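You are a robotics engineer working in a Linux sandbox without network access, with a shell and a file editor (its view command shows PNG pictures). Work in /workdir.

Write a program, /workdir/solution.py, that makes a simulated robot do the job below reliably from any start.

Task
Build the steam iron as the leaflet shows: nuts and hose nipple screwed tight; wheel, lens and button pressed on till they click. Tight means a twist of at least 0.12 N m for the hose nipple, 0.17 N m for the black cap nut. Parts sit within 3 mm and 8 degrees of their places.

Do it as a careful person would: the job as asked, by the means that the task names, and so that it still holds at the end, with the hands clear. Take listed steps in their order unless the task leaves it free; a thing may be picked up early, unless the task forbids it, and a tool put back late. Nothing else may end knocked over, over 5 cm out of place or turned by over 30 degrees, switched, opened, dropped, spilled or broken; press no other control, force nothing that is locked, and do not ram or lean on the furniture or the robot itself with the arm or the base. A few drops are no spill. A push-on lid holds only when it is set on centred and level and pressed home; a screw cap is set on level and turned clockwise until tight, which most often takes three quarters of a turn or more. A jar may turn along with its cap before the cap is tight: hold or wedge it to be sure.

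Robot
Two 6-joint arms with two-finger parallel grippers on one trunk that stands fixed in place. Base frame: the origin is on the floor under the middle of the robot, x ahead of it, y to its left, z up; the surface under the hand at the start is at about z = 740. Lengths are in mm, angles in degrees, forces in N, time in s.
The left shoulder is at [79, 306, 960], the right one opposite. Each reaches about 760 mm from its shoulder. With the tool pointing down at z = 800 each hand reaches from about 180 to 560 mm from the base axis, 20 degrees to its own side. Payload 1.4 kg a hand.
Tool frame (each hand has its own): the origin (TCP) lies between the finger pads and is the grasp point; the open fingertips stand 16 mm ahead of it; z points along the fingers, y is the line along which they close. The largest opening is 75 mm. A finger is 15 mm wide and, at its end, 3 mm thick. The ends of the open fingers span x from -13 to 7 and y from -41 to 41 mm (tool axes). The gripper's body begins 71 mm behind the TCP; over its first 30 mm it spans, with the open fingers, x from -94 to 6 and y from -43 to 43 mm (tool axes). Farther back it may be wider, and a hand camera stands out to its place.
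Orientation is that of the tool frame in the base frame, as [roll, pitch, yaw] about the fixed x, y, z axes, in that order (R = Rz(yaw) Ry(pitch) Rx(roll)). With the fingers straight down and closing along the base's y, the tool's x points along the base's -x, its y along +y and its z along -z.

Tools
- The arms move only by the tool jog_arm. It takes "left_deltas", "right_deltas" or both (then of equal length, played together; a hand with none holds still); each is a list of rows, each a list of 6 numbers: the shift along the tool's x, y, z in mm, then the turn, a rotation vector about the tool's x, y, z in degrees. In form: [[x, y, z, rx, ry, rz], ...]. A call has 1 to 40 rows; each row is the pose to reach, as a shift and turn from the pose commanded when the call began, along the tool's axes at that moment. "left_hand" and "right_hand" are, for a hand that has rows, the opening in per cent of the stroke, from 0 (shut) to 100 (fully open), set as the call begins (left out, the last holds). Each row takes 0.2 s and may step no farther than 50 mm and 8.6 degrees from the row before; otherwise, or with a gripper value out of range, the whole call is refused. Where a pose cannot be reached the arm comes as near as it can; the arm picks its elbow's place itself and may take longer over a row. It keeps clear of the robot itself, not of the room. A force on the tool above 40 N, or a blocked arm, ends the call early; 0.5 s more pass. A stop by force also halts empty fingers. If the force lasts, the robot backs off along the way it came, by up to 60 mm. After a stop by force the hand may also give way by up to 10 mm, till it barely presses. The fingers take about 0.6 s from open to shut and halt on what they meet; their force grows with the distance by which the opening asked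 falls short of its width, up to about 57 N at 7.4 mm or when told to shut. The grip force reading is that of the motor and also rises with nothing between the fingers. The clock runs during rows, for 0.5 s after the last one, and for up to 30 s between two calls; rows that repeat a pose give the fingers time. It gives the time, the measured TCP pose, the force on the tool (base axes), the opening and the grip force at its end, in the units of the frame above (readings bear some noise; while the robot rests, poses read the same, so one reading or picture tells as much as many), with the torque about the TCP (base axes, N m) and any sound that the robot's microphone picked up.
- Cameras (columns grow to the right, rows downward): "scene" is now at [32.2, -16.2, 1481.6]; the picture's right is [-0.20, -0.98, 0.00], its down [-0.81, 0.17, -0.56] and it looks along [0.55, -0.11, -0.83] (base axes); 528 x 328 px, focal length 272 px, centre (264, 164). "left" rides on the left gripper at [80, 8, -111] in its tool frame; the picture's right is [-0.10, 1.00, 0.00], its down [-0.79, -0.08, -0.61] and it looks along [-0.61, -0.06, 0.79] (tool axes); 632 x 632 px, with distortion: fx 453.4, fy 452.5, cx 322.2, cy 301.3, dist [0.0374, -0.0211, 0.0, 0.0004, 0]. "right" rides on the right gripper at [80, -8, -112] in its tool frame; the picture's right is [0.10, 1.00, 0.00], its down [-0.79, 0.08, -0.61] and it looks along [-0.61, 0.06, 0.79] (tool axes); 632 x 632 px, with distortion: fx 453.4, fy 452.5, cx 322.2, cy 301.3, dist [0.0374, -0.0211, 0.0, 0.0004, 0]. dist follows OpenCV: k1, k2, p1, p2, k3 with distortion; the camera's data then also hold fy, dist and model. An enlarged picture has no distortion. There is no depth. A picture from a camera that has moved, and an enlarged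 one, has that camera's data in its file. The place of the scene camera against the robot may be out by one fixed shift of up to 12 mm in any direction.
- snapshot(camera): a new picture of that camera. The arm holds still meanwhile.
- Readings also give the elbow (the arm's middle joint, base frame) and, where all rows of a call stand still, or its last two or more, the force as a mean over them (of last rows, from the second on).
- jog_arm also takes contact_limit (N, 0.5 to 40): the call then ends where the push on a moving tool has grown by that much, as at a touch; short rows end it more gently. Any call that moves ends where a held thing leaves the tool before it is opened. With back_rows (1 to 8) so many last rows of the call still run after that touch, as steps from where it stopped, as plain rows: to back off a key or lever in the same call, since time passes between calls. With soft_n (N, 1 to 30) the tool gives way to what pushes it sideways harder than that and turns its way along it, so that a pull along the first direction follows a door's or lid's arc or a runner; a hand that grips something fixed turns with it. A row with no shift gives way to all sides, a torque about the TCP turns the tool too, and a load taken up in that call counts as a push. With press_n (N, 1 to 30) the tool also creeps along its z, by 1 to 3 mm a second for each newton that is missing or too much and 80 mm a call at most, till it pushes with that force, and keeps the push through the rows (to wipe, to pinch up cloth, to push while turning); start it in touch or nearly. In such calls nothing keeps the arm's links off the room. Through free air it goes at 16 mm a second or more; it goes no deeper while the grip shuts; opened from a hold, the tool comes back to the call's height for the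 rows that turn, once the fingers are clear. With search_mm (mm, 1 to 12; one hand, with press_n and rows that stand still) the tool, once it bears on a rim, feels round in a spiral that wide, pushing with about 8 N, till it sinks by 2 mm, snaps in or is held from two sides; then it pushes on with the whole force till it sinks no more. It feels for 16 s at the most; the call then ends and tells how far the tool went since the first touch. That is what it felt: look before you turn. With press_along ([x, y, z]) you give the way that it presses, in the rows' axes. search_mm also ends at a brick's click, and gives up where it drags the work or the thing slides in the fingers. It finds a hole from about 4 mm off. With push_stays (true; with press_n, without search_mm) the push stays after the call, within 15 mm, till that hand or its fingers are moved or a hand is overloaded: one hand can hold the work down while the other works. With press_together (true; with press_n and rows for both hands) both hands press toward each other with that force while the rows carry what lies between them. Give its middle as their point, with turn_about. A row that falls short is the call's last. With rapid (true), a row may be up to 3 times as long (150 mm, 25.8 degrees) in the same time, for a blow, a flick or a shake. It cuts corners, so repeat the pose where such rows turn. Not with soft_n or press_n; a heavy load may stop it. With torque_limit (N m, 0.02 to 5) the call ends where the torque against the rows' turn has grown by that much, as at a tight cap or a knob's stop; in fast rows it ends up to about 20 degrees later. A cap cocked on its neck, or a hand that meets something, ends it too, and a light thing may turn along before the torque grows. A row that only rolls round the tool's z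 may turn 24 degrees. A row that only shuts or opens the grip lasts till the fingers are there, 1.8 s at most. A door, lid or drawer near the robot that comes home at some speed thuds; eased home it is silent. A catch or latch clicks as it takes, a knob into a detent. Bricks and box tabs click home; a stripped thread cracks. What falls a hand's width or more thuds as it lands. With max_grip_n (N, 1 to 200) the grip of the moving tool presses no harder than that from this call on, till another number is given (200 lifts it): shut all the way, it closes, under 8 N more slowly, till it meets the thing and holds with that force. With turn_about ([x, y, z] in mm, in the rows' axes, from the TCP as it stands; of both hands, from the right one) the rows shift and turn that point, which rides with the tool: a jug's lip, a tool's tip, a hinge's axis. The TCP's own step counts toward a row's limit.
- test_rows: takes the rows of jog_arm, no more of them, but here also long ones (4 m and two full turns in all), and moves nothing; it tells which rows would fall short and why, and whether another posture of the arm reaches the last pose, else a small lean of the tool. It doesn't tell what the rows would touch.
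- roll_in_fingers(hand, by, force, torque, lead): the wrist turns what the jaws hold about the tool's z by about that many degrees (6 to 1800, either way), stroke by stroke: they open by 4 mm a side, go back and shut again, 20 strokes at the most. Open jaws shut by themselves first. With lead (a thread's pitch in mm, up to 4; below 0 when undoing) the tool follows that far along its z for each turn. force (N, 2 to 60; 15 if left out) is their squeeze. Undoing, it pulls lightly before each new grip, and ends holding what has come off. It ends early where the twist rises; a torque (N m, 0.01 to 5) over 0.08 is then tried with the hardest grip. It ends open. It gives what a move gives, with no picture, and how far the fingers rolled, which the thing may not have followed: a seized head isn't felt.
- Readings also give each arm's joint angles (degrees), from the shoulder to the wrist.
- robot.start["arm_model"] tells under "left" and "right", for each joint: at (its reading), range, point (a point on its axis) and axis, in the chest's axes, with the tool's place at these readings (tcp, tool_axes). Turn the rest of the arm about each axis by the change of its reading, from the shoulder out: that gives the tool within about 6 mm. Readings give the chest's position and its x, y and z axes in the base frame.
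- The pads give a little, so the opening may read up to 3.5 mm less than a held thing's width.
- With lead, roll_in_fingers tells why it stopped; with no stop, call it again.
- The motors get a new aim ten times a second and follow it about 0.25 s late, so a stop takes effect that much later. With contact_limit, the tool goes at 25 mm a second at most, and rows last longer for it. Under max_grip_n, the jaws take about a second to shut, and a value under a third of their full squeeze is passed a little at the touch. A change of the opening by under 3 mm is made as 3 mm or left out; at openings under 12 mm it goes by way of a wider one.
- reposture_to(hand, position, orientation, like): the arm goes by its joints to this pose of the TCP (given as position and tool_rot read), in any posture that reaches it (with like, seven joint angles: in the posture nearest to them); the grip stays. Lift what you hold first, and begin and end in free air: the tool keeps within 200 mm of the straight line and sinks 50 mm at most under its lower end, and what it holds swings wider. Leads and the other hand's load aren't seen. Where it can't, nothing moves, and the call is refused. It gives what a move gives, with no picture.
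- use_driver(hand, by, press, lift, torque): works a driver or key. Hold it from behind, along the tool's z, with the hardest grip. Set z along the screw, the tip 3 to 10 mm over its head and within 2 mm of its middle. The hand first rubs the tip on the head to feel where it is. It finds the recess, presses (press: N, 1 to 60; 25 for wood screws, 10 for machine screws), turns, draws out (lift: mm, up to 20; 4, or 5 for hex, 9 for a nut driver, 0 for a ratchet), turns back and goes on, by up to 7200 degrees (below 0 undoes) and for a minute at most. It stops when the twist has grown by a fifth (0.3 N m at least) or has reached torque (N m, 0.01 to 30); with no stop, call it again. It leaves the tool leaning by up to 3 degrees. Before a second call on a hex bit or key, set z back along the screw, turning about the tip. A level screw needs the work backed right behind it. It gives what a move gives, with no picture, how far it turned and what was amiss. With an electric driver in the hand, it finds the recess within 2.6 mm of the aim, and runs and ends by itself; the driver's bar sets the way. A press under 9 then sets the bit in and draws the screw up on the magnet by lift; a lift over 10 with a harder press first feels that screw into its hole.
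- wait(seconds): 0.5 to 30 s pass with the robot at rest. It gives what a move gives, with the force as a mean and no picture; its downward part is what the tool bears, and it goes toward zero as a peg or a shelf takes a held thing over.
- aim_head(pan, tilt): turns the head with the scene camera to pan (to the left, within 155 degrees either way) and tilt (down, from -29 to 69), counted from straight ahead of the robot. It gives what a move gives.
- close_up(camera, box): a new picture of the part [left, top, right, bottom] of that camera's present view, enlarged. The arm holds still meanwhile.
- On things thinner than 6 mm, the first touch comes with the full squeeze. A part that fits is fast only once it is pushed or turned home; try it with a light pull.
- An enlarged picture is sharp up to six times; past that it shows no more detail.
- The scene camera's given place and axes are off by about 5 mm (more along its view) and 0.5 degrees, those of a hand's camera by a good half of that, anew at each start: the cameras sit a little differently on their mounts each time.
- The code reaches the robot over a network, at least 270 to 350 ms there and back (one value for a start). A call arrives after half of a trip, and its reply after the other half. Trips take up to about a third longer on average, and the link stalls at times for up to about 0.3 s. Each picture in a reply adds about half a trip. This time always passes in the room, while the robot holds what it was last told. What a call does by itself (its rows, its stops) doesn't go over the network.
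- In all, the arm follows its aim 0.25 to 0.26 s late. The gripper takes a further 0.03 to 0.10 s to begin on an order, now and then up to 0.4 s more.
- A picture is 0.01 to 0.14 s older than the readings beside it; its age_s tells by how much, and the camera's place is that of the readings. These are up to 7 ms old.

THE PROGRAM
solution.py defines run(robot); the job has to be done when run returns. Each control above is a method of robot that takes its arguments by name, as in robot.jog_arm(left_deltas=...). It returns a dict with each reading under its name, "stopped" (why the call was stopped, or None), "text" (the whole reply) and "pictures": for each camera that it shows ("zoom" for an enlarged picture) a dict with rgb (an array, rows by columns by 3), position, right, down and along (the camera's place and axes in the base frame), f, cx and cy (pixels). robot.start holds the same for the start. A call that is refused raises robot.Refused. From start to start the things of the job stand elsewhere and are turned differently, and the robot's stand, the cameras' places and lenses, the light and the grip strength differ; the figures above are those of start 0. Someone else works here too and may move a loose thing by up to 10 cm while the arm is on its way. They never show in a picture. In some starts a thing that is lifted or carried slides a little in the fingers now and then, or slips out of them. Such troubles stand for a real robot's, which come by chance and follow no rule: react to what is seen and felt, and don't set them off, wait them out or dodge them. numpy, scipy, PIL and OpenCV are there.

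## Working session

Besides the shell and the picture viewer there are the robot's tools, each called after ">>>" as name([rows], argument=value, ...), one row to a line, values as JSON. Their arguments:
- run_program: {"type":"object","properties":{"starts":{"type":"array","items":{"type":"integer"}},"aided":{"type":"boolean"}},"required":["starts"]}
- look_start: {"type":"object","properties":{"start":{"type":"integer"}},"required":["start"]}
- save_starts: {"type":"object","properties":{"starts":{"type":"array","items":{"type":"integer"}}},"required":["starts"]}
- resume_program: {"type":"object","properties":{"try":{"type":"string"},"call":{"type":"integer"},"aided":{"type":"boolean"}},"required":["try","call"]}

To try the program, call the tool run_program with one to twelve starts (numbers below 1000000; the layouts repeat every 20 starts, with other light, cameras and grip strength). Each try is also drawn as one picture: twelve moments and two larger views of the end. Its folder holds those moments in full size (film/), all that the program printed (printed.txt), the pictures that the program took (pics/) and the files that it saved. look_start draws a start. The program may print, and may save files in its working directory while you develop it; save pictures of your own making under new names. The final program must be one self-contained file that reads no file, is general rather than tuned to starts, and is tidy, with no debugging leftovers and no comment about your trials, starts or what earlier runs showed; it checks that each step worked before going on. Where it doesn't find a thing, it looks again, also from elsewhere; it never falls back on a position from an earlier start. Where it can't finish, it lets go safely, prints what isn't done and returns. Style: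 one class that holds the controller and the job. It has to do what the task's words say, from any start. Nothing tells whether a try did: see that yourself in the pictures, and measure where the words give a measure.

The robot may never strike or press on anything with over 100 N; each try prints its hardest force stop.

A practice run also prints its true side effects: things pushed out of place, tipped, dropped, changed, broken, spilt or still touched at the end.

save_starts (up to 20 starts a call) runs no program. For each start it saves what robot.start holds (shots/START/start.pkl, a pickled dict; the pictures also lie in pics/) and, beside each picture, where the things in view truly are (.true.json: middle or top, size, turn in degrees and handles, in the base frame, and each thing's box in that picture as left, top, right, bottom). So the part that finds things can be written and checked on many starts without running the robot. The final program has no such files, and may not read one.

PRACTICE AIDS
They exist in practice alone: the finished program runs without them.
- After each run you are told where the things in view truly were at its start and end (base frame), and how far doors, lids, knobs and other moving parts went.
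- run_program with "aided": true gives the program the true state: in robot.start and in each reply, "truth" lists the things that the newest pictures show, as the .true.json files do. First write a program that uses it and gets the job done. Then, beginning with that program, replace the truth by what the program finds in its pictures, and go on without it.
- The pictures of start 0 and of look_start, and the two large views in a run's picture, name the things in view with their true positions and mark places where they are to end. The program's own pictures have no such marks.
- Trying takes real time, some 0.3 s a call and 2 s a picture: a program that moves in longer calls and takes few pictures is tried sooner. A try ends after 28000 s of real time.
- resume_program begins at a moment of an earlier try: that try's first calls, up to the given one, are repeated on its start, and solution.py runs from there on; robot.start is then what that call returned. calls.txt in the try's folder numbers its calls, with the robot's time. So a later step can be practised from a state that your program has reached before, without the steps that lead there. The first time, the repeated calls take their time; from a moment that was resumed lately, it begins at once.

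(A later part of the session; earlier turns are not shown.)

```bash
cd /workdir && show(){ echo "=== $1:$2"; sed -n "$(( $2 - $3 )),$(( $2 + $4 ))p" runs/$1/log.txt | grep -v "survey " | cut -c1-235; }; show 015_start1 706 4 3; show 015_start9 1177 4 2; show 017_start11 387 4 14; show 017_start13 509 4 18; show 017_start7 78 4 25; show 017_start5 757 10 1;  show 017_start8 500 10 1
```

```text
=== 015_start1:706
1381.2 c691   look 127 0.2s [0.79] right hand moved [ 0.02  2.19  0.64 -0.22 -0.02  0.01] wash0:0.79/66 wash1:0.79/169
1384.8 c692    drive right 3 left deg [-0.33, -0.09, -0.12, -0.27, 0.06, -0.44] mm [ 2.03 -1.43  0.73] F [-0.5, 3.1, 2.7] w 29.60
1386.8 c693    drive right 5 left deg [0.0, 0.04, -0.03, -0.08, 0.09, 0.0] mm [-0.08 -0.35 -0.1 ] F [-0.7, -0.5, -0.3] w 29.60
1388.7 c694    drive right 4 left deg [0.04, -0.15, -0.2, 0.21, 0.06, -0.07] mm [1.33 0.07 1.25] F [1.8, 1.3, 4.2] w 29.60
1393.9 c696    text jog_arm stopped in row 12 (right hand): the held thing left the tool; the commanded pose is now the measured one
1395.0 c697    drive right 22 left deg [37.6, 29.5, -36.21, 6.08, 0.02, 49.13] mm [-28.34 266.7  -19.71] F [1.4, -0.6, -0.8] w 0.00
1395.0 c697 SETBACK 14 the right arm was stopped: stopped in row 12 (right hand): the held thing left the tool; the commanded pose is now the measured one
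1396.3 c698    drive right 1 left deg [-0.02, 0.0, 0.0, 0.0, 0.0, -0.01] mm [-0.12 -0.69  0.04] F [0.4, -0.9, -1.0] w 0.00
=== 015_start9:1177
2514.9 c1153    drive left 5 left deg [0.0, -0.7, 0.02, -0.11, 0.15, 0.33] mm [ 0.12 -1.52  4.17] F [1.6, -0.5, -3.0] w 30.70
2517.0 c1154    drive left 5 left deg [0.0, -0.66, 0.0, -0.26, 0.12, 0.02] mm [ 0.8  -2.03  3.65] F [1.1, -0.8, -3.6] w 30.70
2519.1 c1155    drive left 5 left deg [0.0, -0.51, 0.1, -0.14, 0.09, 0.08] mm [-0.26 -1.21  2.3 ] F [1.9, -1.0, -3.5] w 30.70
2521.2 c1156    drive left 5 left deg [-0.04, -0.34, 0.0, 0.0, -0.04, 0.06] mm [-0.52 -0.82  1.7 ] F [3.1, -1.9, -2.7] w 30.70
2530.6 c1157    text jog_arm stopped in row 25 (left hand): the held thing left the tool; the commanded pose is now the measured one
2531.7 c1158    drive left 43 left deg [-5.82, -12.85, 20.06, -4.26, 0.5, 105.64] mm [-9.36 11.99 -4.34] F [-2.0, 2.7, -0.5] w 0.00
2531.7 c1158 stroke nut 234 h 0.47 short 111.43 torque -0.04 w 0.00 True
=== 017_start11:387
 734.5 c368   look 67 0.1s [0.81] right hand moved [ 0.24  1.04  0.23  0.24 -0.53 -0.01] cove0:0.81/463
 737.0 c369    drive right 4 left deg [-0.2, -0.18, 0.04, -0.39, 0.09, -0.07] mm [ 1.25 -0.6   1.36] F [-9.3, 4.7, 1.1] w 48.80 q [-22, 57, 57, 58, 9, 36]
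 739.1 c370    drive right 5 left deg [0.0, 0.0, 0.0, 0.11, 0.43, 0.0] mm [-1.4  -0.59 -0.27] F [-0.9, 0.4, 0.2] w 48.80 q [-22, 57, 57, 58, 10, 36]
 741.1 c371    drive right 5 left deg [-0.15, 0.05, -0.04, 0.17, -0.11, -0.07] mm [-0.58  0.91  0.15] F [2.6, 0.3, 3.5] w 48.80 q [-22, 58, 60, 54, 10, 36]
 745.8 c373    text jog_arm stopped in row 6 (right hand): the held thing left the tool; the commanded pose is now the measured one
 746.9 c374    drive right 35 left deg [75.68, -34.84, 52.57, -15.17, -16.1, -71.23] mm [-229.28  487.3    24.34] F [0.6, 0.0, -1.2] w 0.00 q [-22, 57, 30, 82, 10, 36]
 746.9 c374 SETBACK 6 the right arm was stopped: stopped in row 6 (right hand): the held thing left the tool; the commanded pose is now the measured one
 748.1 c375    drive right 1 left deg [0.0, 0.07, -0.19, 0.11, 0.0, 0.0] mm [-0.49 -0.36  0.06] F [-1.1, 0.9, -1.1] w 0.00 q [-22, 57, 30, 82, 10, 36]
 753.0 c377    drive right 13 left deg [-0.12, -0.02, 0.14, 0.05, -0.21, 0.06] mm [ 0.29  1.29 -0.31] F [3.5, -8.1, 2.3] w 7.90 q [-72, 15, 95, 72, 2, -5]
=== 017_start13:509
 917.6 c477    drive right 24 left deg [-0.04, -0.08, 0.13, -0.2, 0.45, 0.09] mm [-0.26 -3.13  0.37] F [0.8, -0.8, 3.4] w 30.70 q [-6, 50, 73, 56, -2, -11]
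 917.6 c478   look 86 0.1s [0.68] right hand moved [ 0.09  0.16  1.49  0.47 -0.84 -0.24] hand0:0.84/103 nipp0:0.68/121 wash0:0.25/16
 920.0 c479    drive right 4 left deg [0.06, 0.17, -0.02, 0.17, -0.15, -0.09] mm [-1.11  1.01 -0.64] F [0.4, 0.5, 3.6] w 30.70 q [-6, 52, 73, 55, -1, -11]
 922.2 c480    drive right 6 left deg [0.06, -0.22, 0.47, -0.57, 0.22, -0.09] mm [ 0.02 -0.89 -0.02] F [0.3, -0.1, 2.8] w 30.70 q [-6, 55, 74, 50, -1, -11]
 926.0 c482    text jog_arm heard: thud | stopped in row 7 (right hand): the held thing left the tool; the commanded pose is now the measured one
 927.0 c483    drive right 21 left deg [37.25, -1.52, 2.88, -0.28, -0.31, 59.08] mm [-73.25 305.16   0.84] F [-0.9, 0.0, -0.8] w 0.00 q [-6, 47, 53, 79, -1, -11]
 927.0 c483 SETBACK 9 the right arm was stopped: stopped in row 7 (right hand): the held thing left the tool; the commanded pose is now the measured one
 928.2 c484    drive right 1 left deg [0.0, 0.02, -0.04, 0.03, 0.0, -0.0] mm [-0.38 -0.69 -0.02] F [-4.3, 0.5, -2.1] w 0.00 q [-6, 47, 53, 79, -1, -11]
 933.5 c486    drive right 15 left deg [0.11, -0.01, 0.42, -0.11, -0.26, 0.19] mm [ 2.13  2.36 -1.56] F [2.2, -7.7, 2.0] w 8.10 q [-76, 13, 95, 69, 0, -4]
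 934.8 c496 way nipple 9 0.49 right 2 22
 947.4 c497    drive right 25 left deg [-0.18, -0.06, 0.07, -0.05, 0.03, -0.23] mm [-0.31 -2.73  0.51] F [0.5, -0.1, 3.9] w 30.90 q [1, 46, 79, 48, 11, 64]
 947.4 c498   look 87 0.2s [0.76] right hand moved [ 0.86  1.67  1.65 -0.17  0.4  -0.07] hand0:0.86/128 nipp0:0.76/118
 949.9 c499    drive right 4 left deg [-0.11, -0.61, 0.37, -0.41, 0.12, -0.06] mm [ 0.89 -0.09  2.92] F [10.3, 0.8, -2.7] w 30.90 q [0, 46, 83, 44, 10, 63]
 952.1 c500    drive right 6 left deg [-0.11, 0.21, -0.38, 0.11, 0.14, -0.06] mm [ 1.13 -1.19  0.19] F [0.4, 0.1, 3.6] w 30.90 q [0, 49, 85, 38, 10, 63]
 953.8 c501    drive right 3 left deg [0.0, 0.0, 0.0, 0.0, -0.06, 0.1] mm [-0.28  0.29  0.07] F [0.2, -0.1, -0.4] w 30.90 q [0, 49, 85, 38, 11, 65]
 960.1 c503    drive right 20 left deg [0.03, -0.17, -0.43, 0.2, 0.2, -0.21] mm [ 1.89 -1.25  3.04] F [8.8, 7.7, 1.4] w 19.80 q [35, 34, 74, 63, 9, 52]
=== 017_start7:78
 158.1 c70    drive left 4 left deg [0.05, -0.43, -0.32, 0.29, -0.28, -0.14] mm [0.86 2.53 5.09] F [14.0, 1.8, -2.5] w 75.00 q [3, 62, 57, 60, -11, 90]
 158.1 c71   look 11 0.2s [0.75] left hand moved [0.5  0.35 0.48 0.04 0.09 0.21] plat0:0.61/164 elem0:0.75/344 ther0:0.59/131 whee0:0.60/71
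 160.7 c72    drive left 3 left deg [0.07, -0.47, 0.09, -0.02, -0.21, -0.03] mm [0.58 0.32 3.51] F [13.2, 0.0, -1.8] w 75.00 q [3, 61, 60, 58, -11, 91]
 162.8 c73    drive left 5 left deg [0.07, 0.11, -0.2, 0.14, -0.13, -0.03] mm [-0.06  0.62  0.34] F [1.1, 0.0, 2.7] w 75.00 q [3, 62, 62, 55, -12, 91]
 167.0 c75    text jog_arm stopped in row 7 (left hand): the held thing left the tool; the commanded pose is now the measured one
 168.2 c76    drive left 26 left deg [-63.31, -24.73, 39.14, -5.79, 0.0, -19.44] mm [-249.68 -393.69   15.42] F [-8.2, -0.3, -3.8] w 0.00 q [3, 56, 41, 79, -12, 91]
 168.2 c76 SETBACK 0 the left arm was stopped: stopped in row 7 (left hand): the held thing left the tool; the commanded pose is now the measured one
 169.5 c77    drive left 1 left deg [0.0, 0.03, -0.1, 0.06, 0.0, 0.0] mm [-0.15 -0.64  0.04] F [-7.0, 0.5, -2.2] w 0.00 q [3, 56, 41, 78, -12, 91]
 177.6 c79    drive left 28 left deg [-0.03, 0.85, -0.34, 0.33, 0.17, -0.18] mm [ 1.24 -0.45 -2.42] F [2.3, 7.3, 1.6] w 8.00 q [79, 12, 96, 71, 3, 6]
 179.0 c89 station cost 33.91 33.91
 179.0 c89 station [376.78  56.06] -135.96 -> [376.78  56.06] -135.96 edge 278.56 21.51
 179.0 c89 way element 0 inf left 0 0
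 179.0 c89 stop 4.26 left 3 [540.  30.]
 207.5 c90    drive left 26 left deg [0.12, 0.09, 0.09, -0.21, -0.26, -0.18] mm [-0.74  3.55 -0.84] F [1.0, 1.0, 2.5] w 27.10 q [12, 54, 68, 34, 6, 8]
 207.5 c91   look 12 0.2s [0.74] left hand moved [-0.52  1.3   3.88  0.28 -1.88 -0.02] elem0:0.74/390 ther0:0.74/175
=== 017_start5:757
1346.2 c748    truth [354.0, 34.0, 811.0] -135.00 element [12.7 -1.4] z[12.0, 37.0] t0 y-135.0 | plate [13.4 -0.7] z[23.0, 31.0] t0 y-135.0 | thermostat [12.7  0. ] z[23.0, 68.0] t0 y-113.0 | cover [0. 0.] z[14.0, 69.0] t0 y-136.0 | sp
1353.2 c749    drive left 28 left deg [-0.03, -0.07, -0.22, 0.15, -0.05, 0.05] mm [-0.67 -0.85  1.24] F [6.7, -9.4, -1.5] w 27.80 q [-49, 47, 75, 55, 3, -48]
1353.2 c750   look 121 0.5s [0.69 0.6 ] left hand moved [ 0.02 -0.15  0.17 -0.25 -0.11  0.01] sole0:0.67/221 cove0:0.77/477 whee0:0.59/161 nipp0:0.60/149
1353.2 c750   look 122 0.6s [0.69 0.59] left hand moved [ 0.01 -0.01  0.11 -0.23 -0.08  0.  ] sole0:0.68/221 cove0:0.76/477 whee0:0.59/162 nipp0:0.59/149
1357.9 c752    drive left 4 left deg [-0.08, 0.17, 0.11, -0.31, 0.19, 2.23] mm [ 0.97  0.88 -1.66] F [-7.4, 9.5, -0.5] w 19.80 q [-51, 49, 70, 57, 2, -30]
1357.9 c752 stroke nipple 150.00 h 0.47 [0.31] lag 2.23 w 19.80 44.90
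1357.9 c752    truth [354.0, 34.0, 811.0] -135.00 element [12.7 -1.4] z[12.0, 37.0] t0 y-135.0 | plate [13.4 -0.7] z[23.0, 31.0] t0 y-135.0 | thermostat [12.7  0. ] z[23.0, 68.0] t0 y-113.0 | cover [0. 0.] z[14.0, 69.0] t0 y-136.0 | sp
1361.6 c753    drive left 13 left deg [-0.08, 0.05, -0.12, 0.2, -0.27, 0.02] mm [-1.18  0.07 -0.2 ] F [6.9, -9.8, -1.2] w 27.70 q [-49, 47, 75, 55, 3, -48]
1361.6 c754   look 123 0.4s [0.68 0.6 ] left hand moved [ 0.    0.18 -0.41  0.08  0.01  0.01] sole0:0.64/222 cove0:0.76/476 whee0:0.58/164 nipp0:0.60/149
1365.7 c756    drive left 4 left deg [-0.08, 0.15, -0.03, 0.03, 0.13, 1.84] mm [ 0.62  1.23 -0.89] F [-8.2, 9.3, 0.1] w 19.80 q [-51, 49, 71, 56, 2, -29]
1368.6 c757    text jog_arm stopped in row 8 (left hand): the held thing left the tool; the commanded pose is now the measured one
1369.6 c758    drive left 6 left deg [0.04, 0.5, -0.31, 2.84, -1.0, 0.35] mm [-3.68 11.92 -1.61] F [1.3, -2.8, 0.2] w 10.70 q [-55, 50, 69, 54, 4, 13]
=== 017_start8:500
 986.6 c475 stroke nipple 157.50 h 0.47 [0.1  0.26 0.36] lag 1.77 w 19.60 52.90
 986.6 c475    truth [295.0, -19.0, 811.0] -91.00 element [13.  -0.8] z[12.0, 37.0] t0 y-90.0 | plate [13.   0.2] z[23.0, 31.0] t0 y-91.0 | thermostat [13.   1.2] z[23.0, 68.0] t0 y5.0 | cover [2. 0.] z[14.0, 69.0] t0 y-92.0 | wheel [1
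 992.9 c476    drive right 24 left deg [-0.37, 0.28, 0.82, 2.81, 2.6, -1.04] mm [ -6.04 -20.61  -2.47] F [7.5, 8.2, -1.1] w 27.70 q [40, 30, 104, 42, -5, -28]
 992.9 c477   look 81 0.5s [0.74 0.67] right hand moved [ 0.04  0.14  0.19  0.26 -0.05 -0.06] sole0:0.74/229 cove0:0.78/440 whee0:0.57/64 nipp0:0.67/164
 995.8 c478    drive right 3 left deg [-0.65, -0.13, 0.6, 2.31, 1.82, -1.41] mm [ -4.15 -14.8    0.19] F [-7.0, 2.7, 1.1] w 28.10 q [40, 31, 103, 43, -5, -26]
 998.3 c479    drive right 5 left deg [-0.41, 0.22, 0.19, 2.49, 1.85, -1.3] mm [ -3.93 -13.48  -0.22] F [-5.9, 4.2, 0.8] w 28.10 q [40, 31, 103, 44, -5, -25]
1000.6 c480    drive right 5 left deg [0.94, -0.53, 0.19, -1.93, -0.37, -0.68] mm [ 2.42 11.28  0.68] F [-3.4, -1.2, 1.3] w 27.70 q [38, 31, 103, 48, -3, -24]
1002.8 c481    drive right 5 left deg [0.06, 0.38, 0.01, -0.63, -0.0, 0.37] mm [ 0.69  0.43 -2.75] F [3.9, 1.1, -2.3] w 27.70 q [39, 31, 103, 47, -3, -25]
1005.0 c482    drive right 5 left deg [0.04, -0.28, 0.03, -0.34, -0.07, -0.05] mm [0.06 2.26 1.32] F [-3.5, -4.0, 1.5] w 27.50 q [39, 31, 102, 47, -2, -24]
1008.6 c484    drive right 4 left deg [0.11, -0.3, 0.27, -2.31, 0.3, 0.86] mm [ 6.02  6.7  -1.07] F [-8.3, -2.6, -0.4] w 19.80 q [37, 32, 102, 48, -2, -10]
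1011.4 c485    text jog_arm stopped in row 8 (right hand): the held thing left the tool; the commanded pose is now the measured one
1013.1 c486    drive right 6 left deg [-0.31, 0.61, -0.24, -3.13, 2.11, 0.3] mm [15.3   1.56 -6.22] F [-0.1, -0.1, 0.2] w 11.50 q [33, 30, 104, 48, -4, 31]
```

```bash
cd /workdir && show(){ echo "=== $1:$2"; sed -n "$(( $2 - $3 )),$(( $2 + $4 ))p" runs/$1/log.txt | grep -vE "survey (post|nut|lens|button|fuse|spacer|wheel|nipple|handle|cover|element|thermostat)" | cut -c1-235; }; show 015_start8 143 6 24; show 016_start7 79 6 24; show 017_start15 78 6 20;  show 015_start1 706 0 14
```

```text
=== 015_start8:143
 264.4 c129    truth [352.0, 8.0, 811.0] -150.00 element [12.9 -1.7] z[12.0, 37.0] t0 y-150.0
 264.4 c129 way plate 1 2.93 left 20 0
 272.7 c130    drive left 23 left deg [-0.05, -0.16, 0.02, 0.01, 0.2, -0.13] mm [ 0.02 -1.7   1.13] F [0.3, -0.5, 2.4] w 62.50
 272.7 c131   look 18 0.6s [0.81] left hand moved [ 8.38 -0.44  2.88 -0.44  0.2  -0.61] plat0:0.81/306 whee0:0.74/38 nut 0:0.78/42 nut 0:0.82/14 spac0:0.72/57 butt0:0.82/65 fuse0:0.59/59
 275.7 c132    drive left 3 left deg [-0.03, -0.21, 0.05, -0.04, -0.02, -0.11] mm [0.17 0.63 0.98] F [7.4, 0.9, -2.5] w 62.50
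 277.6 c133    drive left 4 left deg [-0.03, -0.07, -0.14, 0.04, -0.02, -0.15] mm [ 0.8  -0.17  1.11] F [-0.3, 0.2, 3.6] w 62.50
 284.5 c135    text jog_arm stopped in row 19 (left hand): the held thing left the tool; the commanded pose is now the measured one
 285.7 c136    drive left 22 left deg [-2.28, 0.66, -1.21, 0.62, -0.5, 0.43] mm [ -7.61 -11.52   1.03] F [1.3, -0.8, 1.1] w 0.00
 285.7 c136 SETBACK 1 the left arm was stopped: stopped in row 19 (left hand): the held thing left the tool; the commanded pose is now the measured one
 287.0 c137    drive left 1 left deg [0.0, -0.0, 0.0, -0.0, 0.0, 0.0] mm [1.02 0.61 0.07] F [0.7, -0.2, 0.0] w 0.00
 296.4 c139    drive left 33 left deg [0.09, 0.26, 0.07, 0.11, -0.11, -0.14] mm [ 0.31 -1.18 -1.42] F [2.6, 4.7, 0.5] w 7.90
 297.8 c149 survey iron 0.62
 297.8 c149 survey plate [(0.15, [372.0, 136.0]), (0.06, [388.0, 146.0]), (0.05, [366.0, 133.0])]
 297.8 c149 survey washer [(0.85, [294.0, -364.0]), (0.79, [294.0, -415.0]), (0.18, [349.0, 133.0]), (0.11, [334.0, 82.0])]
 297.8 c149 SETBACK 1 no plate was found
 307.0 c159 survey iron 0.63
 307.0 c159 survey plate [(0.12, [350.0, 106.0]), (0.07, [390.0, 143.0]), (0.04, [366.0, 133.0])]
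=== 016_start7:79
 133.4 c67 way plate 1 2.93 left 21 0
 147.0 c69    drive left 45 left deg [-0.14, -0.06, 0.29, -0.07, 0.07, 0.31] mm [-0.44 -3.25 -0.34] F [0.9, 0.4, 2.1] w 62.40
 147.0 c70   look 10 0.3s [0.65] left hand moved [-0.41  1.9  -0.12  0.53 -0.04 -0.28] plat0:0.65/320 spac0:0.70/23 spac0:0.47/15 lens0:0.79/62 butt0:0.76/77
 149.4 c71    drive left 2 left deg [-0.08, -0.29, 0.14, 0.17, 0.12, 0.03] mm [-0.9  -0.56  1.46] F [9.2, 4.4, -2.7] w 62.40
 151.2 c72    drive left 4 left deg [-0.08, 0.06, -0.22, 0.52, 0.12, 0.02] mm [-0.51 -1.57  0.76] F [0.5, 0.0, 2.0] w 62.40
 153.3 c73    drive left 5 left deg [0.0, -0.01, 0.08, 0.0, -0.04, 0.12] mm [-0.87  0.38 -0.19] F [-2.6, -0.8, -0.3] w 62.40
 160.4 c75    text jog_arm heard: thud | stopped in row 18 (left hand): the held thing left the tool; the commanded pose is now the measured one
 161.5 c76    drive left 24 left deg [-7.5, -1.39, 2.64, -0.61, -0.28, -1.85] mm [-35.11 -37.72  -2.44] F [-2.9, 0.8, -2.5] w 0.00
 161.5 c76 SETBACK 1 the left arm was stopped: stopped in row 18 (left hand): the held thing left the tool; the commanded pose is now the measured one
 162.8 c77    drive left 1 left deg [0.0, 0.02, -0.03, 0.0, 0.0, 0.0] mm [ 0.41  0.9  -0.01] F [-2.9, 2.3, -2.2] w 0.00
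 169.0 c79    drive left 19 left deg [0.24, 0.59, -0.12, -0.12, 0.23, 0.31] mm [ 0.19  1.56 -2.52] F [3.2, 7.2, 2.2] w 8.00
 170.4 c89 survey iron [(0.44, [381.0, 57.0], -138), (0.44, [381.0, 57.0], -138), (0.22, [600.0, -233.0], -91), (0.24, [381.0, 57.0], 42), (0.44, [381.0, 57.0], -138)]
 170.4 c89 survey plate [(0.37, [462.0, 146.0]), (0.34, [463.0, 147.0]), (0.1, [488.0, 145.0])]
 170.4 c89 survey washer [(0.81, [376.0, -254.0]), (0.78, [375.0, -306.0]), (0.27, [358.0, 537.0]), (0.26, [414.0, 537.0])]
 170.4 c89 way plate 1 4.52 left 0 0
 188.8 c91    drive left 40 left deg [0.1, 0.12, -0.21, 0.28, -0.54, -0.01] mm [0.94 3.89 0.63] F [0.6, 0.2, 3.1] w 62.40
 188.8 c92   look 11 1.1s [0.56] left hand moved [ 0.57 -1.39 -4.42  0.49 -0.55  0.24] sole0:0.40/90 elem0:0.12/65 plat0:0.56/196
 192.0 c93    drive left 5 left deg [-0.03, 0.02, -0.68, 0.18, 0.17, -0.01] mm [ 3.38 -2.67  2.15] F [8.2, -3.2, -3.1] w 62.40
 192.0 c94   look 12 0.9s [0.55] left hand moved [-0.83  0.08 -0.17  0.22 -0.53 -0.15] sole0:0.44/109 elem0:0.11/68 plat0:0.55/203
 192.0 c94   look 13 0.6s [0.56] left hand moved [-0.95  0.08 -0.03  0.36 -0.5  -0.11] sole0:0.43/110 elem0:0.10/68 plat0:0.56/202
=== 017_start15:78
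 130.7 c66 way plate 1 3.01 left 20 0
 139.7 c67    drive left 26 left deg [-0.49, -0.15, -0.42, 0.18, -0.05, -0.22] mm [ 3.27 -2.4   2.38] F [0.6, 0.2, 2.6] w 62.50 q [17, 30, 117, 39, 16, 102]
 139.7 c68   look 10 0.7s [0.83] left hand moved [ 1.2  -1.94  0.3  -0.66 -0.18  0.01] sole0:0.49/11 plat0:0.83/330 whee0:0.75/54 nut 0:0.74/52 spac0:0.77/78 butt0:0.79/70 fuse0:0.59/61
 142.7 c69    drive left 3 left deg [0.07, -0.36, 0.3, 0.21, 0.18, 0.05] mm [-2.38 -0.14  1.14] F [-7.1, -1.6, 2.5] w 62.50 q [16, 30, 117, 38, 15, 101]
 144.5 c70    drive left 4 left deg [0.07, -0.14, -0.18, -0.33, 0.05, 0.05] mm [2.81 1.86 1.43] F [0.1, 0.2, 4.4] w 62.20 q [16, 32, 118, 37, 15, 101]
 146.6 c71    drive left 5 left deg [0.0, -0.0, 0.0, 0.12, 0.0, 0.0] mm [-0.95  0.11 -0.04] F [2.2, 1.0, -2.2] w 62.50 q [16, 31, 118, 36, 15, 101]
 153.3 c73    text jog_arm stopped in row 18 (left hand): the held thing left the tool; the commanded pose is now the measured one
 154.4 c74    drive left 21 left deg [-1.83, -0.26, 0.77, -0.61, -0.21, -2.09] mm [-9.13 -6.85 -1.8 ] F [-1.7, 1.2, -1.8] w 0.00 q [-38, 17, 98, 60, 13, 51]
 154.4 c74 SETBACK 1 the left arm was stopped: stopped in row 18 (left hand): the held thing left the tool; the commanded pose is now the measured one
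 155.8 c75    drive left 1 left deg [0.0, 0.0, 0.0, 0.0, 0.01, 0.05] mm [-0.28  0.11  0.11] F [-1.8, 2.1, -1.8] w 0.00 q [-38, 17, 98, 60, 13, 51]
 163.1 c77    drive left 25 left deg [0.03, -0.16, 0.48, -0.22, 0.23, -0.13] mm [ 1.51 -1.44 -1.39] F [1.1, -1.4, -4.0] w 8.10 q [75, 18, 90, 74, 2, 4]
 164.5 c87 survey iron [(0.42, [312.0, 64.0], -90), (0.23, [484.0, -326.0], -87), (0.43, [312.0, 64.0], -90), (0.18, [483.0, -338.0], 87), (0.18, [480.0, -302.0], -84)]
 164.5 c87 survey plate [(0.09, [386.0, 128.0]), (0.08, [398.0, 96.0]), (0.07, [382.0, 93.0])]
 164.5 c87 survey washer [(0.85, [266.0, -354.0]), (0.85, [267.0, -406.0]), (0.08, [249.0, 64.0]), (0.08, [283.0, 130.0])]
 164.5 c87 SETBACK 1 no plate was found
 173.5 c97 survey iron [(0.43, [312.0, 64.0], -90), (0.22, [484.0, -326.0], -87), (0.43, [312.0, 64.0], -90), (0.14, [483.0, -365.0], 87), (0.18, [479.0, -302.0], -83)]
=== 015_start1:706
1393.9 c696    text jog_arm stopped in row 12 (right hand): the held thing left the tool; the commanded pose is now the measured one
1395.0 c697    drive right 22 left deg [37.6, 29.5, -36.21, 6.08, 0.02, 49.13] mm [-28.34 266.7  -19.71] F [1.4, -0.6, -0.8] w 0.00
1395.0 c697 SETBACK 14 the right arm was stopped: stopped in row 12 (right hand): the held thing left the tool; the commanded pose is now the measured one
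1396.3 c698    drive right 1 left deg [-0.02, 0.0, 0.0, 0.0, 0.0, -0.01] mm [-0.12 -0.69  0.04] F [0.4, -0.9, -1.0] w 0.00
1403.4 c700    drive right 21 left deg [0.15, 0.06, 0.09, -0.56, -0.4, -0.21] mm [ 3.4  -1.46 -1.19] F [-1.7, 7.6, -3.4] w 8.10
1404.7 c714 survey iron 0.32
1404.7 c714 survey washer [(0.22, [242.0, 8.0]), (0.11, [294.0, 63.0]), (0.07, [279.0, 51.0])]
1404.7 c714 SETBACK 14 no washer was found
1416.3 c728 survey iron 0.32
1416.3 c728 survey washer [(0.22, [242.0, 8.0]), (0.12, [237.0, 10.0]), (0.08, [261.0, 32.0])]
1416.3 c728 SETBACK 14 no washer was found
```

```bash
cd /workdir && ls runs/017_start15/film runs/017_start15/pics | tail -40 | tr '\n' ' '; tail -30 runs/017_start15/printed.txt; sed -n 68,76p runs/017_start15/calls.txt | cut -c1-200
```

```text
136_zoom.json 136_zoom.png 137_zoom.json 137_zoom.png 139_scene.json 139_scene.png 140_zoom.json 140_zoom.png 141_zoom.json 141_zoom.png 142_zoom.json 142_zoom.png 143_zoom.json 143_zoom.png 144_zoom.json 144_zoom.png 145_zoom.json 145_zoom.png 146_zoom.json 146_zoom.png 147_zoom.json 147_zoom.png 149_scene.json 149_scene.png 150_zoom.json 150_zoom.png 151_zoom.json 151_zoom.png 152_zoom.json 152_zoom.png 153_zoom.json 153_zoom.png 154_zoom.json 154_zoom.png 155_zoom.json 155_zoom.png 156_zoom.json 156_zoom.png 157_zoom.json 157_zoom.png Setback: the left arm was stopped: stopped in row 18 (left hand): the held thing left the tool; the commanded pose is now the measured one
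Setback: no plate was found
Setback: no plate was found
Setback: no plate was found
Setback: no plate was found
Setback: no plate was found
Setback: no plate was found
Not done: plate, fuse, thermostat, spacer, spacer, cover, wheel, lens, nipple, post, post, handle, washer, washer, nut, nut, button
68 140.0 s snapshot
69 142.7 s jog_arm
70 144.5 s jog_arm
71 146.6 s jog_arm
72 148.4 s jog_arm
73 153.3 s jog_arm
74 154.4 s reposture_to
75 155.8 s jog_arm
76 157.1 s jog_arm
```

```bash
cd /workdir && show(){ echo "=== $1:$2"; sed -n "$(( $2 - $3 )),$(( $2 + $4 ))p" runs/$1/log.txt | grep -vE "survey (post|nut|lens|button|fuse|spacer|wheel|nipple|handle|cover|element|thermostat|washer)" | cut -c1-235; }; show 017_start8 490 22 0; show 017_start5 748 16 0; show 017_start3 343 12 0;  show 017_start3 366 8 0; grep -n SETBACK runs/017_start13/log.txt runs/017_start11/log.txt runs/017_start17/log.txt | cut -c1-150
```

```text
=== 017_start8:490
 936.8 c454   look 79 0.4s [0.74 0.64] right hand moved [ 0.   -0.38 -0.07 -0.44  0.19  0.05] sole0:0.76/183 cove0:0.78/387 whee0:0.45/30 nipp0:0.64/137
 940.0 c455    drive right 5 left deg [0.13, -0.13, -0.03, 0.0, -0.29, 0.3] mm [-0.83  2.54  1.  ] F [-4.1, -3.9, 1.9] w 28.30 q [40, 31, 103, 46, -1, -28]
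 942.1 c456    drive right 5 left deg [0.05, -0.47, 0.06, -0.07, -0.47, 0.24] mm [-0.63  2.72  1.97] F [2.9, 0.5, -3.8] w 28.30 q [40, 31, 103, 46, -1, -27]
 944.3 c457    drive right 5 left deg [0.13, -0.3, 0.03, -0.04, -0.34, 0.23] mm [-0.95  2.58  1.16] F [2.9, 0.9, -4.3] w 28.30 q [40, 31, 103, 46, -2, -27]
 946.4 c458    drive right 5 left deg [0.02, -0.31, 0.0, 0.0, -0.34, -0.05] mm [-0.35  2.02  1.46] F [5.0, 1.7, -4.2] w 28.30 q [40, 31, 103, 46, -2, -27]
 948.5 c459    drive right 5 left deg [0.02, -0.26, 0.0, -0.1, -0.42, 0.0] mm [-0.16  2.51  1.07] F [3.7, 1.7, -3.9] w 28.30 q [40, 31, 103, 46, -2, -27]
 952.5 c461    drive right 4 left deg [0.28, -0.32, 0.32, -0.86, 0.17, -0.3] mm [0.81 3.41 0.14] F [-7.5, -3.3, 0.0] w 19.40 q [37, 32, 102, 46, -2, -8]
 955.0 c462    drive right 6 left deg [0.1, 0.14, -0.04, -0.33, 0.18, -0.41] mm [-0.01  1.27 -0.91] F [5.6, 6.6, 0.0] w 19.40 q [32, 30, 105, 45, -2, 32]
 957.5 c463    drive right 6 left deg [0.02, -0.09, 0.22, -0.19, 0.18, -0.11] mm [-1.2   0.   -0.49] F [5.1, 5.7, 0.3] w 19.40 q [29, 26, 112, 42, -2, 73]
 959.6 c464    drive right 5 left deg [-0.36, 0.39, -0.21, 0.14, -0.01, -0.03] mm [ 1.38 -2.4  -1.31] F [6.5, 3.4, 0.3] w 19.40 q [30, 20, 120, 39, -2, 111]
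 959.6 c464 stroke nipple 157.50 h 0.73 [0.11 0.06 0.09 0.09] lag -0.03 w 19.40 53.00
 959.6 c464    truth [295.0, -19.0, 811.0] -91.00 element [13.  -0.8] z[12.0, 37.0] t0 y-90.0 | plate [13.   0.2] z[23.0, 31.0] t0 y-91.0 | thermostat [13.   1.2] z[23.0, 68.0] t0 y5.0 | cover [2. 0.] z[14.0, 70.0] t1 y-92.0 | wheel [1
 966.8 c465    drive right 28 left deg [-0.23, 0.47, 0.48, 1.8, 0.66, 0.42] mm [ -6.67 -11.34  -3.08] F [6.9, 5.1, -2.3] w 28.30 q [40, 30, 103, 43, -3, -29]
 966.8 c466   look 80 0.5s [0.75 0.69] right hand moved [ 0.06  0.19 -0.08  0.1  -0.05 -0.01] sole0:0.77/230 cove0:0.78/447 whee0:0.55/46 nipp0:0.69/156
 969.6 c467    drive right 3 left deg [0.0, -0.02, 0.44, 0.81, -0.08, 0.07] mm [-5.48 -2.72 -0.82] F [-3.5, -1.4, 2.1] w 28.30 q [40, 31, 103, 45, -2, -29]
 971.8 c468    drive right 5 left deg [0.0, 0.18, 0.14, 0.4, -0.27, -0.43] mm [-2.64 -0.73 -1.27] F [-2.7, -3.4, 1.2] w 28.10 q [40, 31, 103, 46, -1, -28]
 973.9 c469    drive right 5 left deg [0.13, 0.1, 0.2, 0.01, -0.01, -0.13] mm [-2.15  0.86 -1.2 ] F [-3.6, -4.2, 2.3] w 28.10 q [40, 31, 103, 47, -1, -28]
 976.0 c470    drive right 5 left deg [0.0, -0.08, 0.12, 0.0, -0.26, 0.11] mm [-1.4   1.28 -0.02] F [-3.4, -4.4, 1.7] w 28.30 q [40, 32, 102, 47, -1, -26]
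 977.8 c471    drive right 3 left deg [0.09, 0.05, 0.01, -0.2, -0.26, 0.36] mm [-1.23  2.64 -0.91] F [-1.0, -3.4, -2.0] w 28.30 q [40, 31, 102, 47, -1, -26]
 981.8 c473    drive right 4 left deg [0.49, -0.22, 0.6, -1.28, 0.79, -0.2] mm [ 1.25  2.25 -1.64] F [-5.2, -2.4, 1.8] w 19.60 q [37, 32, 102, 46, -3, -9]
 984.3 c474    drive right 6 left deg [-0.11, 0.2, 0.19, -0.7, 0.45, 0.77] mm [ 1.04  0.51 -2.29] F [6.5, 5.9, -1.6] w 19.60 q [32, 30, 105, 45, -3, 30]
 986.6 c475    drive right 6 left deg [0.2, 0.42, 0.08, 0.14, -0.12, 1.77] mm [-2.95  2.14 -2.37] F [6.3, 4.3, -1.1] w 19.60 q [29, 25, 113, 41, -2, 71]
 986.6 c475 stroke nipple 157.50 h 0.47 [0.1  0.26 0.36] lag 1.77 w 19.60 52.90
=== 017_start5:748
1315.6 c735   look 119 0.6s [0.68 0.62] left hand moved [-0.    0.01 -0.37  0.03 -0.01  0.  ] sole0:0.64/220 cove0:0.76/484 whee0:0.59/164 nipp0:0.62/148
1320.5 c737    drive left 4 left deg [-0.17, 0.19, -0.13, -0.03, -0.09, 0.56] mm [ 1.11  0.17 -0.96] F [-7.5, 10.0, 0.4] w 19.80 q [-51, 49, 70, 57, 3, -28]
1322.9 c738    drive left 6 left deg [-0.14, 0.19, 0.25, -0.31, -0.12, 0.3] mm [ 0.52  0.86 -2.59] F [7.1, -7.7, 0.1] w 19.80 q [-55, 50, 68, 58, 3, 13]
1325.1 c739    drive left 6 left deg [-0.07, 0.18, 0.2, -0.49, 0.13, 0.49] mm [ 0.49 -0.19 -2.39] F [6.5, -9.3, 0.2] w 19.80 q [-58, 46, 76, 54, 3, 55]
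1326.9 c740    drive left 4 left deg [-0.14, 0.44, -0.23, -0.13, -0.1, 0.49] mm [ 1.22 -0.21 -2.19] F [4.6, -5.1, 0.0] w 19.80 q [-59, 41, 85, 50, 3, 84]
1326.9 c740 stroke nipple 150.00 h 1.83 [0.09 0.12 0.07 0.11] lag 0.49 w 19.80 39.10
1326.9 c740    truth [354.0, 34.0, 811.0] -135.00 element [12.7 -1.4] z[12.0, 37.0] t0 y-135.0 | plate [13.4 -0.7] z[23.0, 31.0] t0 y-135.0 | thermostat [12.7  0. ] z[23.0, 68.0] t0 y-113.0 | cover [0.7 0.7] z[14.0, 69.0] t0 y-136.0 | 
1333.5 c741    drive left 27 left deg [-0.08, -0.23, -0.03, 0.09, -0.02, -0.29] mm [-1.35 -1.14  1.69] F [5.6, -8.7, -1.8] w 27.80 q [-49, 47, 74, 55, 3, -48]
1333.5 c742   look 120 0.4s [0.68 0.61] left hand moved [ 0.03 -0.06  0.2   0.05  0.13 -0.01] sole0:0.65/221 cove0:0.74/482 whee0:0.58/165 nipp0:0.61/150
1336.5 c743    drive left 5 left deg [0.0, -0.19, 0.13, -0.01, -0.02, 0.1] mm [0.04 0.22 0.45] F [4.5, -4.2, -2.3] w 27.80 q [-49, 47, 74, 55, 3, -48]
1339.8 c745    drive left 4 left deg [0.01, 0.2, -0.39, -0.09, -0.02, 0.62] mm [ 2.59 -0.74  0.08] F [-6.9, 9.5, -0.8] w 19.50 q [-51, 49, 71, 56, 3, -28]
1342.2 c746    drive left 6 left deg [-0.19, -0.04, 0.39, -0.64, -0.2, 0.63] mm [ 1.8  -0.36 -1.65] F [7.5, -11.0, -0.1] w 19.50 q [-55, 50, 68, 58, 3, 13]
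1344.4 c747    drive left 6 left deg [-0.11, 0.2, 0.03, -0.46, 0.09, 2.04] mm [ 1.87 -1.4  -1.75] F [5.7, -9.3, -0.2] w 19.80 q [-58, 46, 77, 54, 2, 53]
1346.2 c748    drive left 4 left deg [-0.2, 0.25, -0.04, -0.36, -0.12, 1.81] mm [ 1.69 -1.52 -1.46] F [5.0, -7.5, 0.6] w 19.80 q [-59, 41, 85, 50, 3, 82]
1346.2 c748 stroke nipple 150.00 h 1.56 [0.08 0.18 0.29 0.28] lag 1.81 w 19.80 40.50
1346.2 c748    truth [354.0, 34.0, 811.0] -135.00 element [12.7 -1.4] z[12.0, 37.0] t0 y-135.0 | plate [13.4 -0.7] z[23.0, 31.0] t0 y-135.0 | thermostat [12.7  0. ] z[23.0, 68.0] t0 y-113.0 | cover [0. 0.] z[14.0, 69.0] t0 y-136.0 | sp
1353.2 c749    drive left 28 left deg [-0.03, -0.07, -0.22, 0.15, -0.05, 0.05] mm [-0.67 -0.85  1.24] F [6.7, -9.4, -1.5] w 27.80 q [-49, 47, 75, 55, 3, -48]
=== 017_start3:343
 592.9 c323      load moved [  1.17  -8.76 -12.76  -6.34  -0.55   0.  ]
 592.9 c323 entered wheel 2.37 [[9.4, 1.8, 4.8]] False
 600.0 c324    drive left 3 left deg [0.0, 0.12, 0.14, 0.07, -0.07, -0.0] mm [-1.16  0.71 -1.58] F [0.8, 0.0, -3.0] w 30.50 q [-44, 27, 105, 39, 10, 40]
 601.9 c325    drive left 4 left deg [-0.06, 0.16, -0.13, -0.06, -0.04, -0.38] mm [-0.36 -1.97 -0.48] F [4.4, -4.3, -1.9] w 30.50 q [-44, 27, 105, 41, 8, 41]
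 603.9 c326    drive left 5 left deg [0.0, -0.02, 0.01, -0.03, -0.21, 0.01] mm [ 0.36 -0.17  0.19] F [-0.4, -0.3, -1.0] w 30.50 q [-44, 27, 105, 41, 9, 42]
 606.0 c327    drive left 5 left deg [0.0, 0.02, 0.0, 0.0, 0.16, 0.09] mm [-0.28 -0.71 -0.23] F [0.0, -0.4, -0.1] w 30.50 q [-44, 27, 105, 41, 9, 42]
 606.0 c330   look 58 1.1s [0.8  0.16] left hand moved [0.49 0.95 0.04 0.13 0.16 0.11] sole0:0.72/205 whee0:0.16/92 post0:0.82/19 cove0:0.82/327 sole1:0.75/276 whee1:0.11/202 cove1:0.85/221 sole2:0.84/222 cove2:0.73/389
 606.0 c330      load moved [ 0.45  0.47 -0.66 -0.05  0.21 -0.  ]
 606.0 c330   look 59 1.1s [0.8  0.16] left hand moved [0.49 0.95 0.04 0.13 0.16 0.11] sole0:0.72/205 whee0:0.16/92 post0:0.82/19 cove0:0.82/327 sole1:0.75/276 whee1:0.11/202 cove1:0.85/221 sole2:0.84/222 cove2:0.73/389
 606.0 c330      load moved [ 0.45  0.47 -0.66 -0.05  0.21 -0.  ]
 606.0 c330   look 60 2.4s [0.8  0.27] left hand moved [0.48 0.57 0.06 0.14 0.14 0.1 ] sole0:0.72/206 whee0:0.27/97 post0:0.82/20 cove0:0.81/330 sole1:0.76/280 whee1:0.21/216 cove1:0.85/230 sole2:0.83/222 whee2:0.78/10 cove2:0.72/389
 606.0 c330      load moved [ 0.23  0.37 -5.61 -2.46  1.31  0.03]
 606.0 c330 SETBACK 7 the soleplate or the wheel is not seen where it was
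=== 017_start3:366
 633.5 c343   look 63 0.6s [0.76 0.29] left hand moved [ 0.6   0.33 -0.82  0.09 -0.02 -0.05] sole0:0.72/57 whee0:0.29/168 ther0:0.71/22 cove0:0.77/302 post0:0.72/26 post0:0.79/33 wash0:0.34/18
 633.5 c343      load moved [-0.    5.94 -1.1  -0.43 -0.03  0.03]
 633.5 c346   look 64 1.3s [0.78 0.19] left hand moved [ 0.84  0.24 -1.12  0.04 -0.22  0.13] sole0:0.65/61 whee0:0.19/154 ther0:0.70/22 cove0:0.78/310 post0:0.78/26 post0:0.79/31 wash0:0.59/18 sole1:0.68/101 whee1:0.16/272 ther1:0.69/3
 633.5 c346      load moved [-0.81  0.76 -1.05  0.13  0.04  0.  ]
 633.5 c346   look 65 2.0s [0.78 0.19] left hand moved [ 0.84  0.24 -1.12  0.04 -0.22  0.13] sole0:0.65/61 whee0:0.19/154 ther0:0.70/22 cove0:0.78/310 post0:0.78/26 post0:0.79/31 wash0:0.59/18 sole1:0.68/101 whee1:0.16/272 ther1:0.69/3
 633.5 c346      load moved [-0.81  0.76 -1.05  0.13  0.04  0.  ]
 633.5 c346   look 66 1.3s [0.79 0.27] left hand moved [ 0.58  0.48  0.3   0.29 -0.46  0.05] sole0:0.67/55 whee0:0.27/167 ther0:0.70/22 cove0:0.77/301 post0:0.78/26 post0:0.79/33 wash0:0.58/18 sole1:0.70/94 whee1:0.23/294 ther1:0.67/36
 633.5 c346      load moved [-0.04  9.74  2.37  1.23  1.14 -0.06]
 633.5 c346 SETBACK 7 the soleplate or the wheel is not seen where it was
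runs/017_start13/log.txt:92: 171.0 c82 SETBACK 0 the thermostat was missed
runs/017_start13/log.txt:511: 927.0 c483 SETBACK 9 the right arm was stopped: stopped in row 7 (right hand): the held thing left the tool; the command
runs/017_start11/log.txt:204: 416.3 c195 SETBACK 2 the fuse is not seen where it was
runs/017_start11/log.txt:368: 712.5 c353 SETBACK 6 the cover is not seen where it was
runs/017_start11/log.txt:389: 746.9 c374 SETBACK 6 the right arm was stopped: stopped in row 6 (right hand): the held thing left the tool; the command
```

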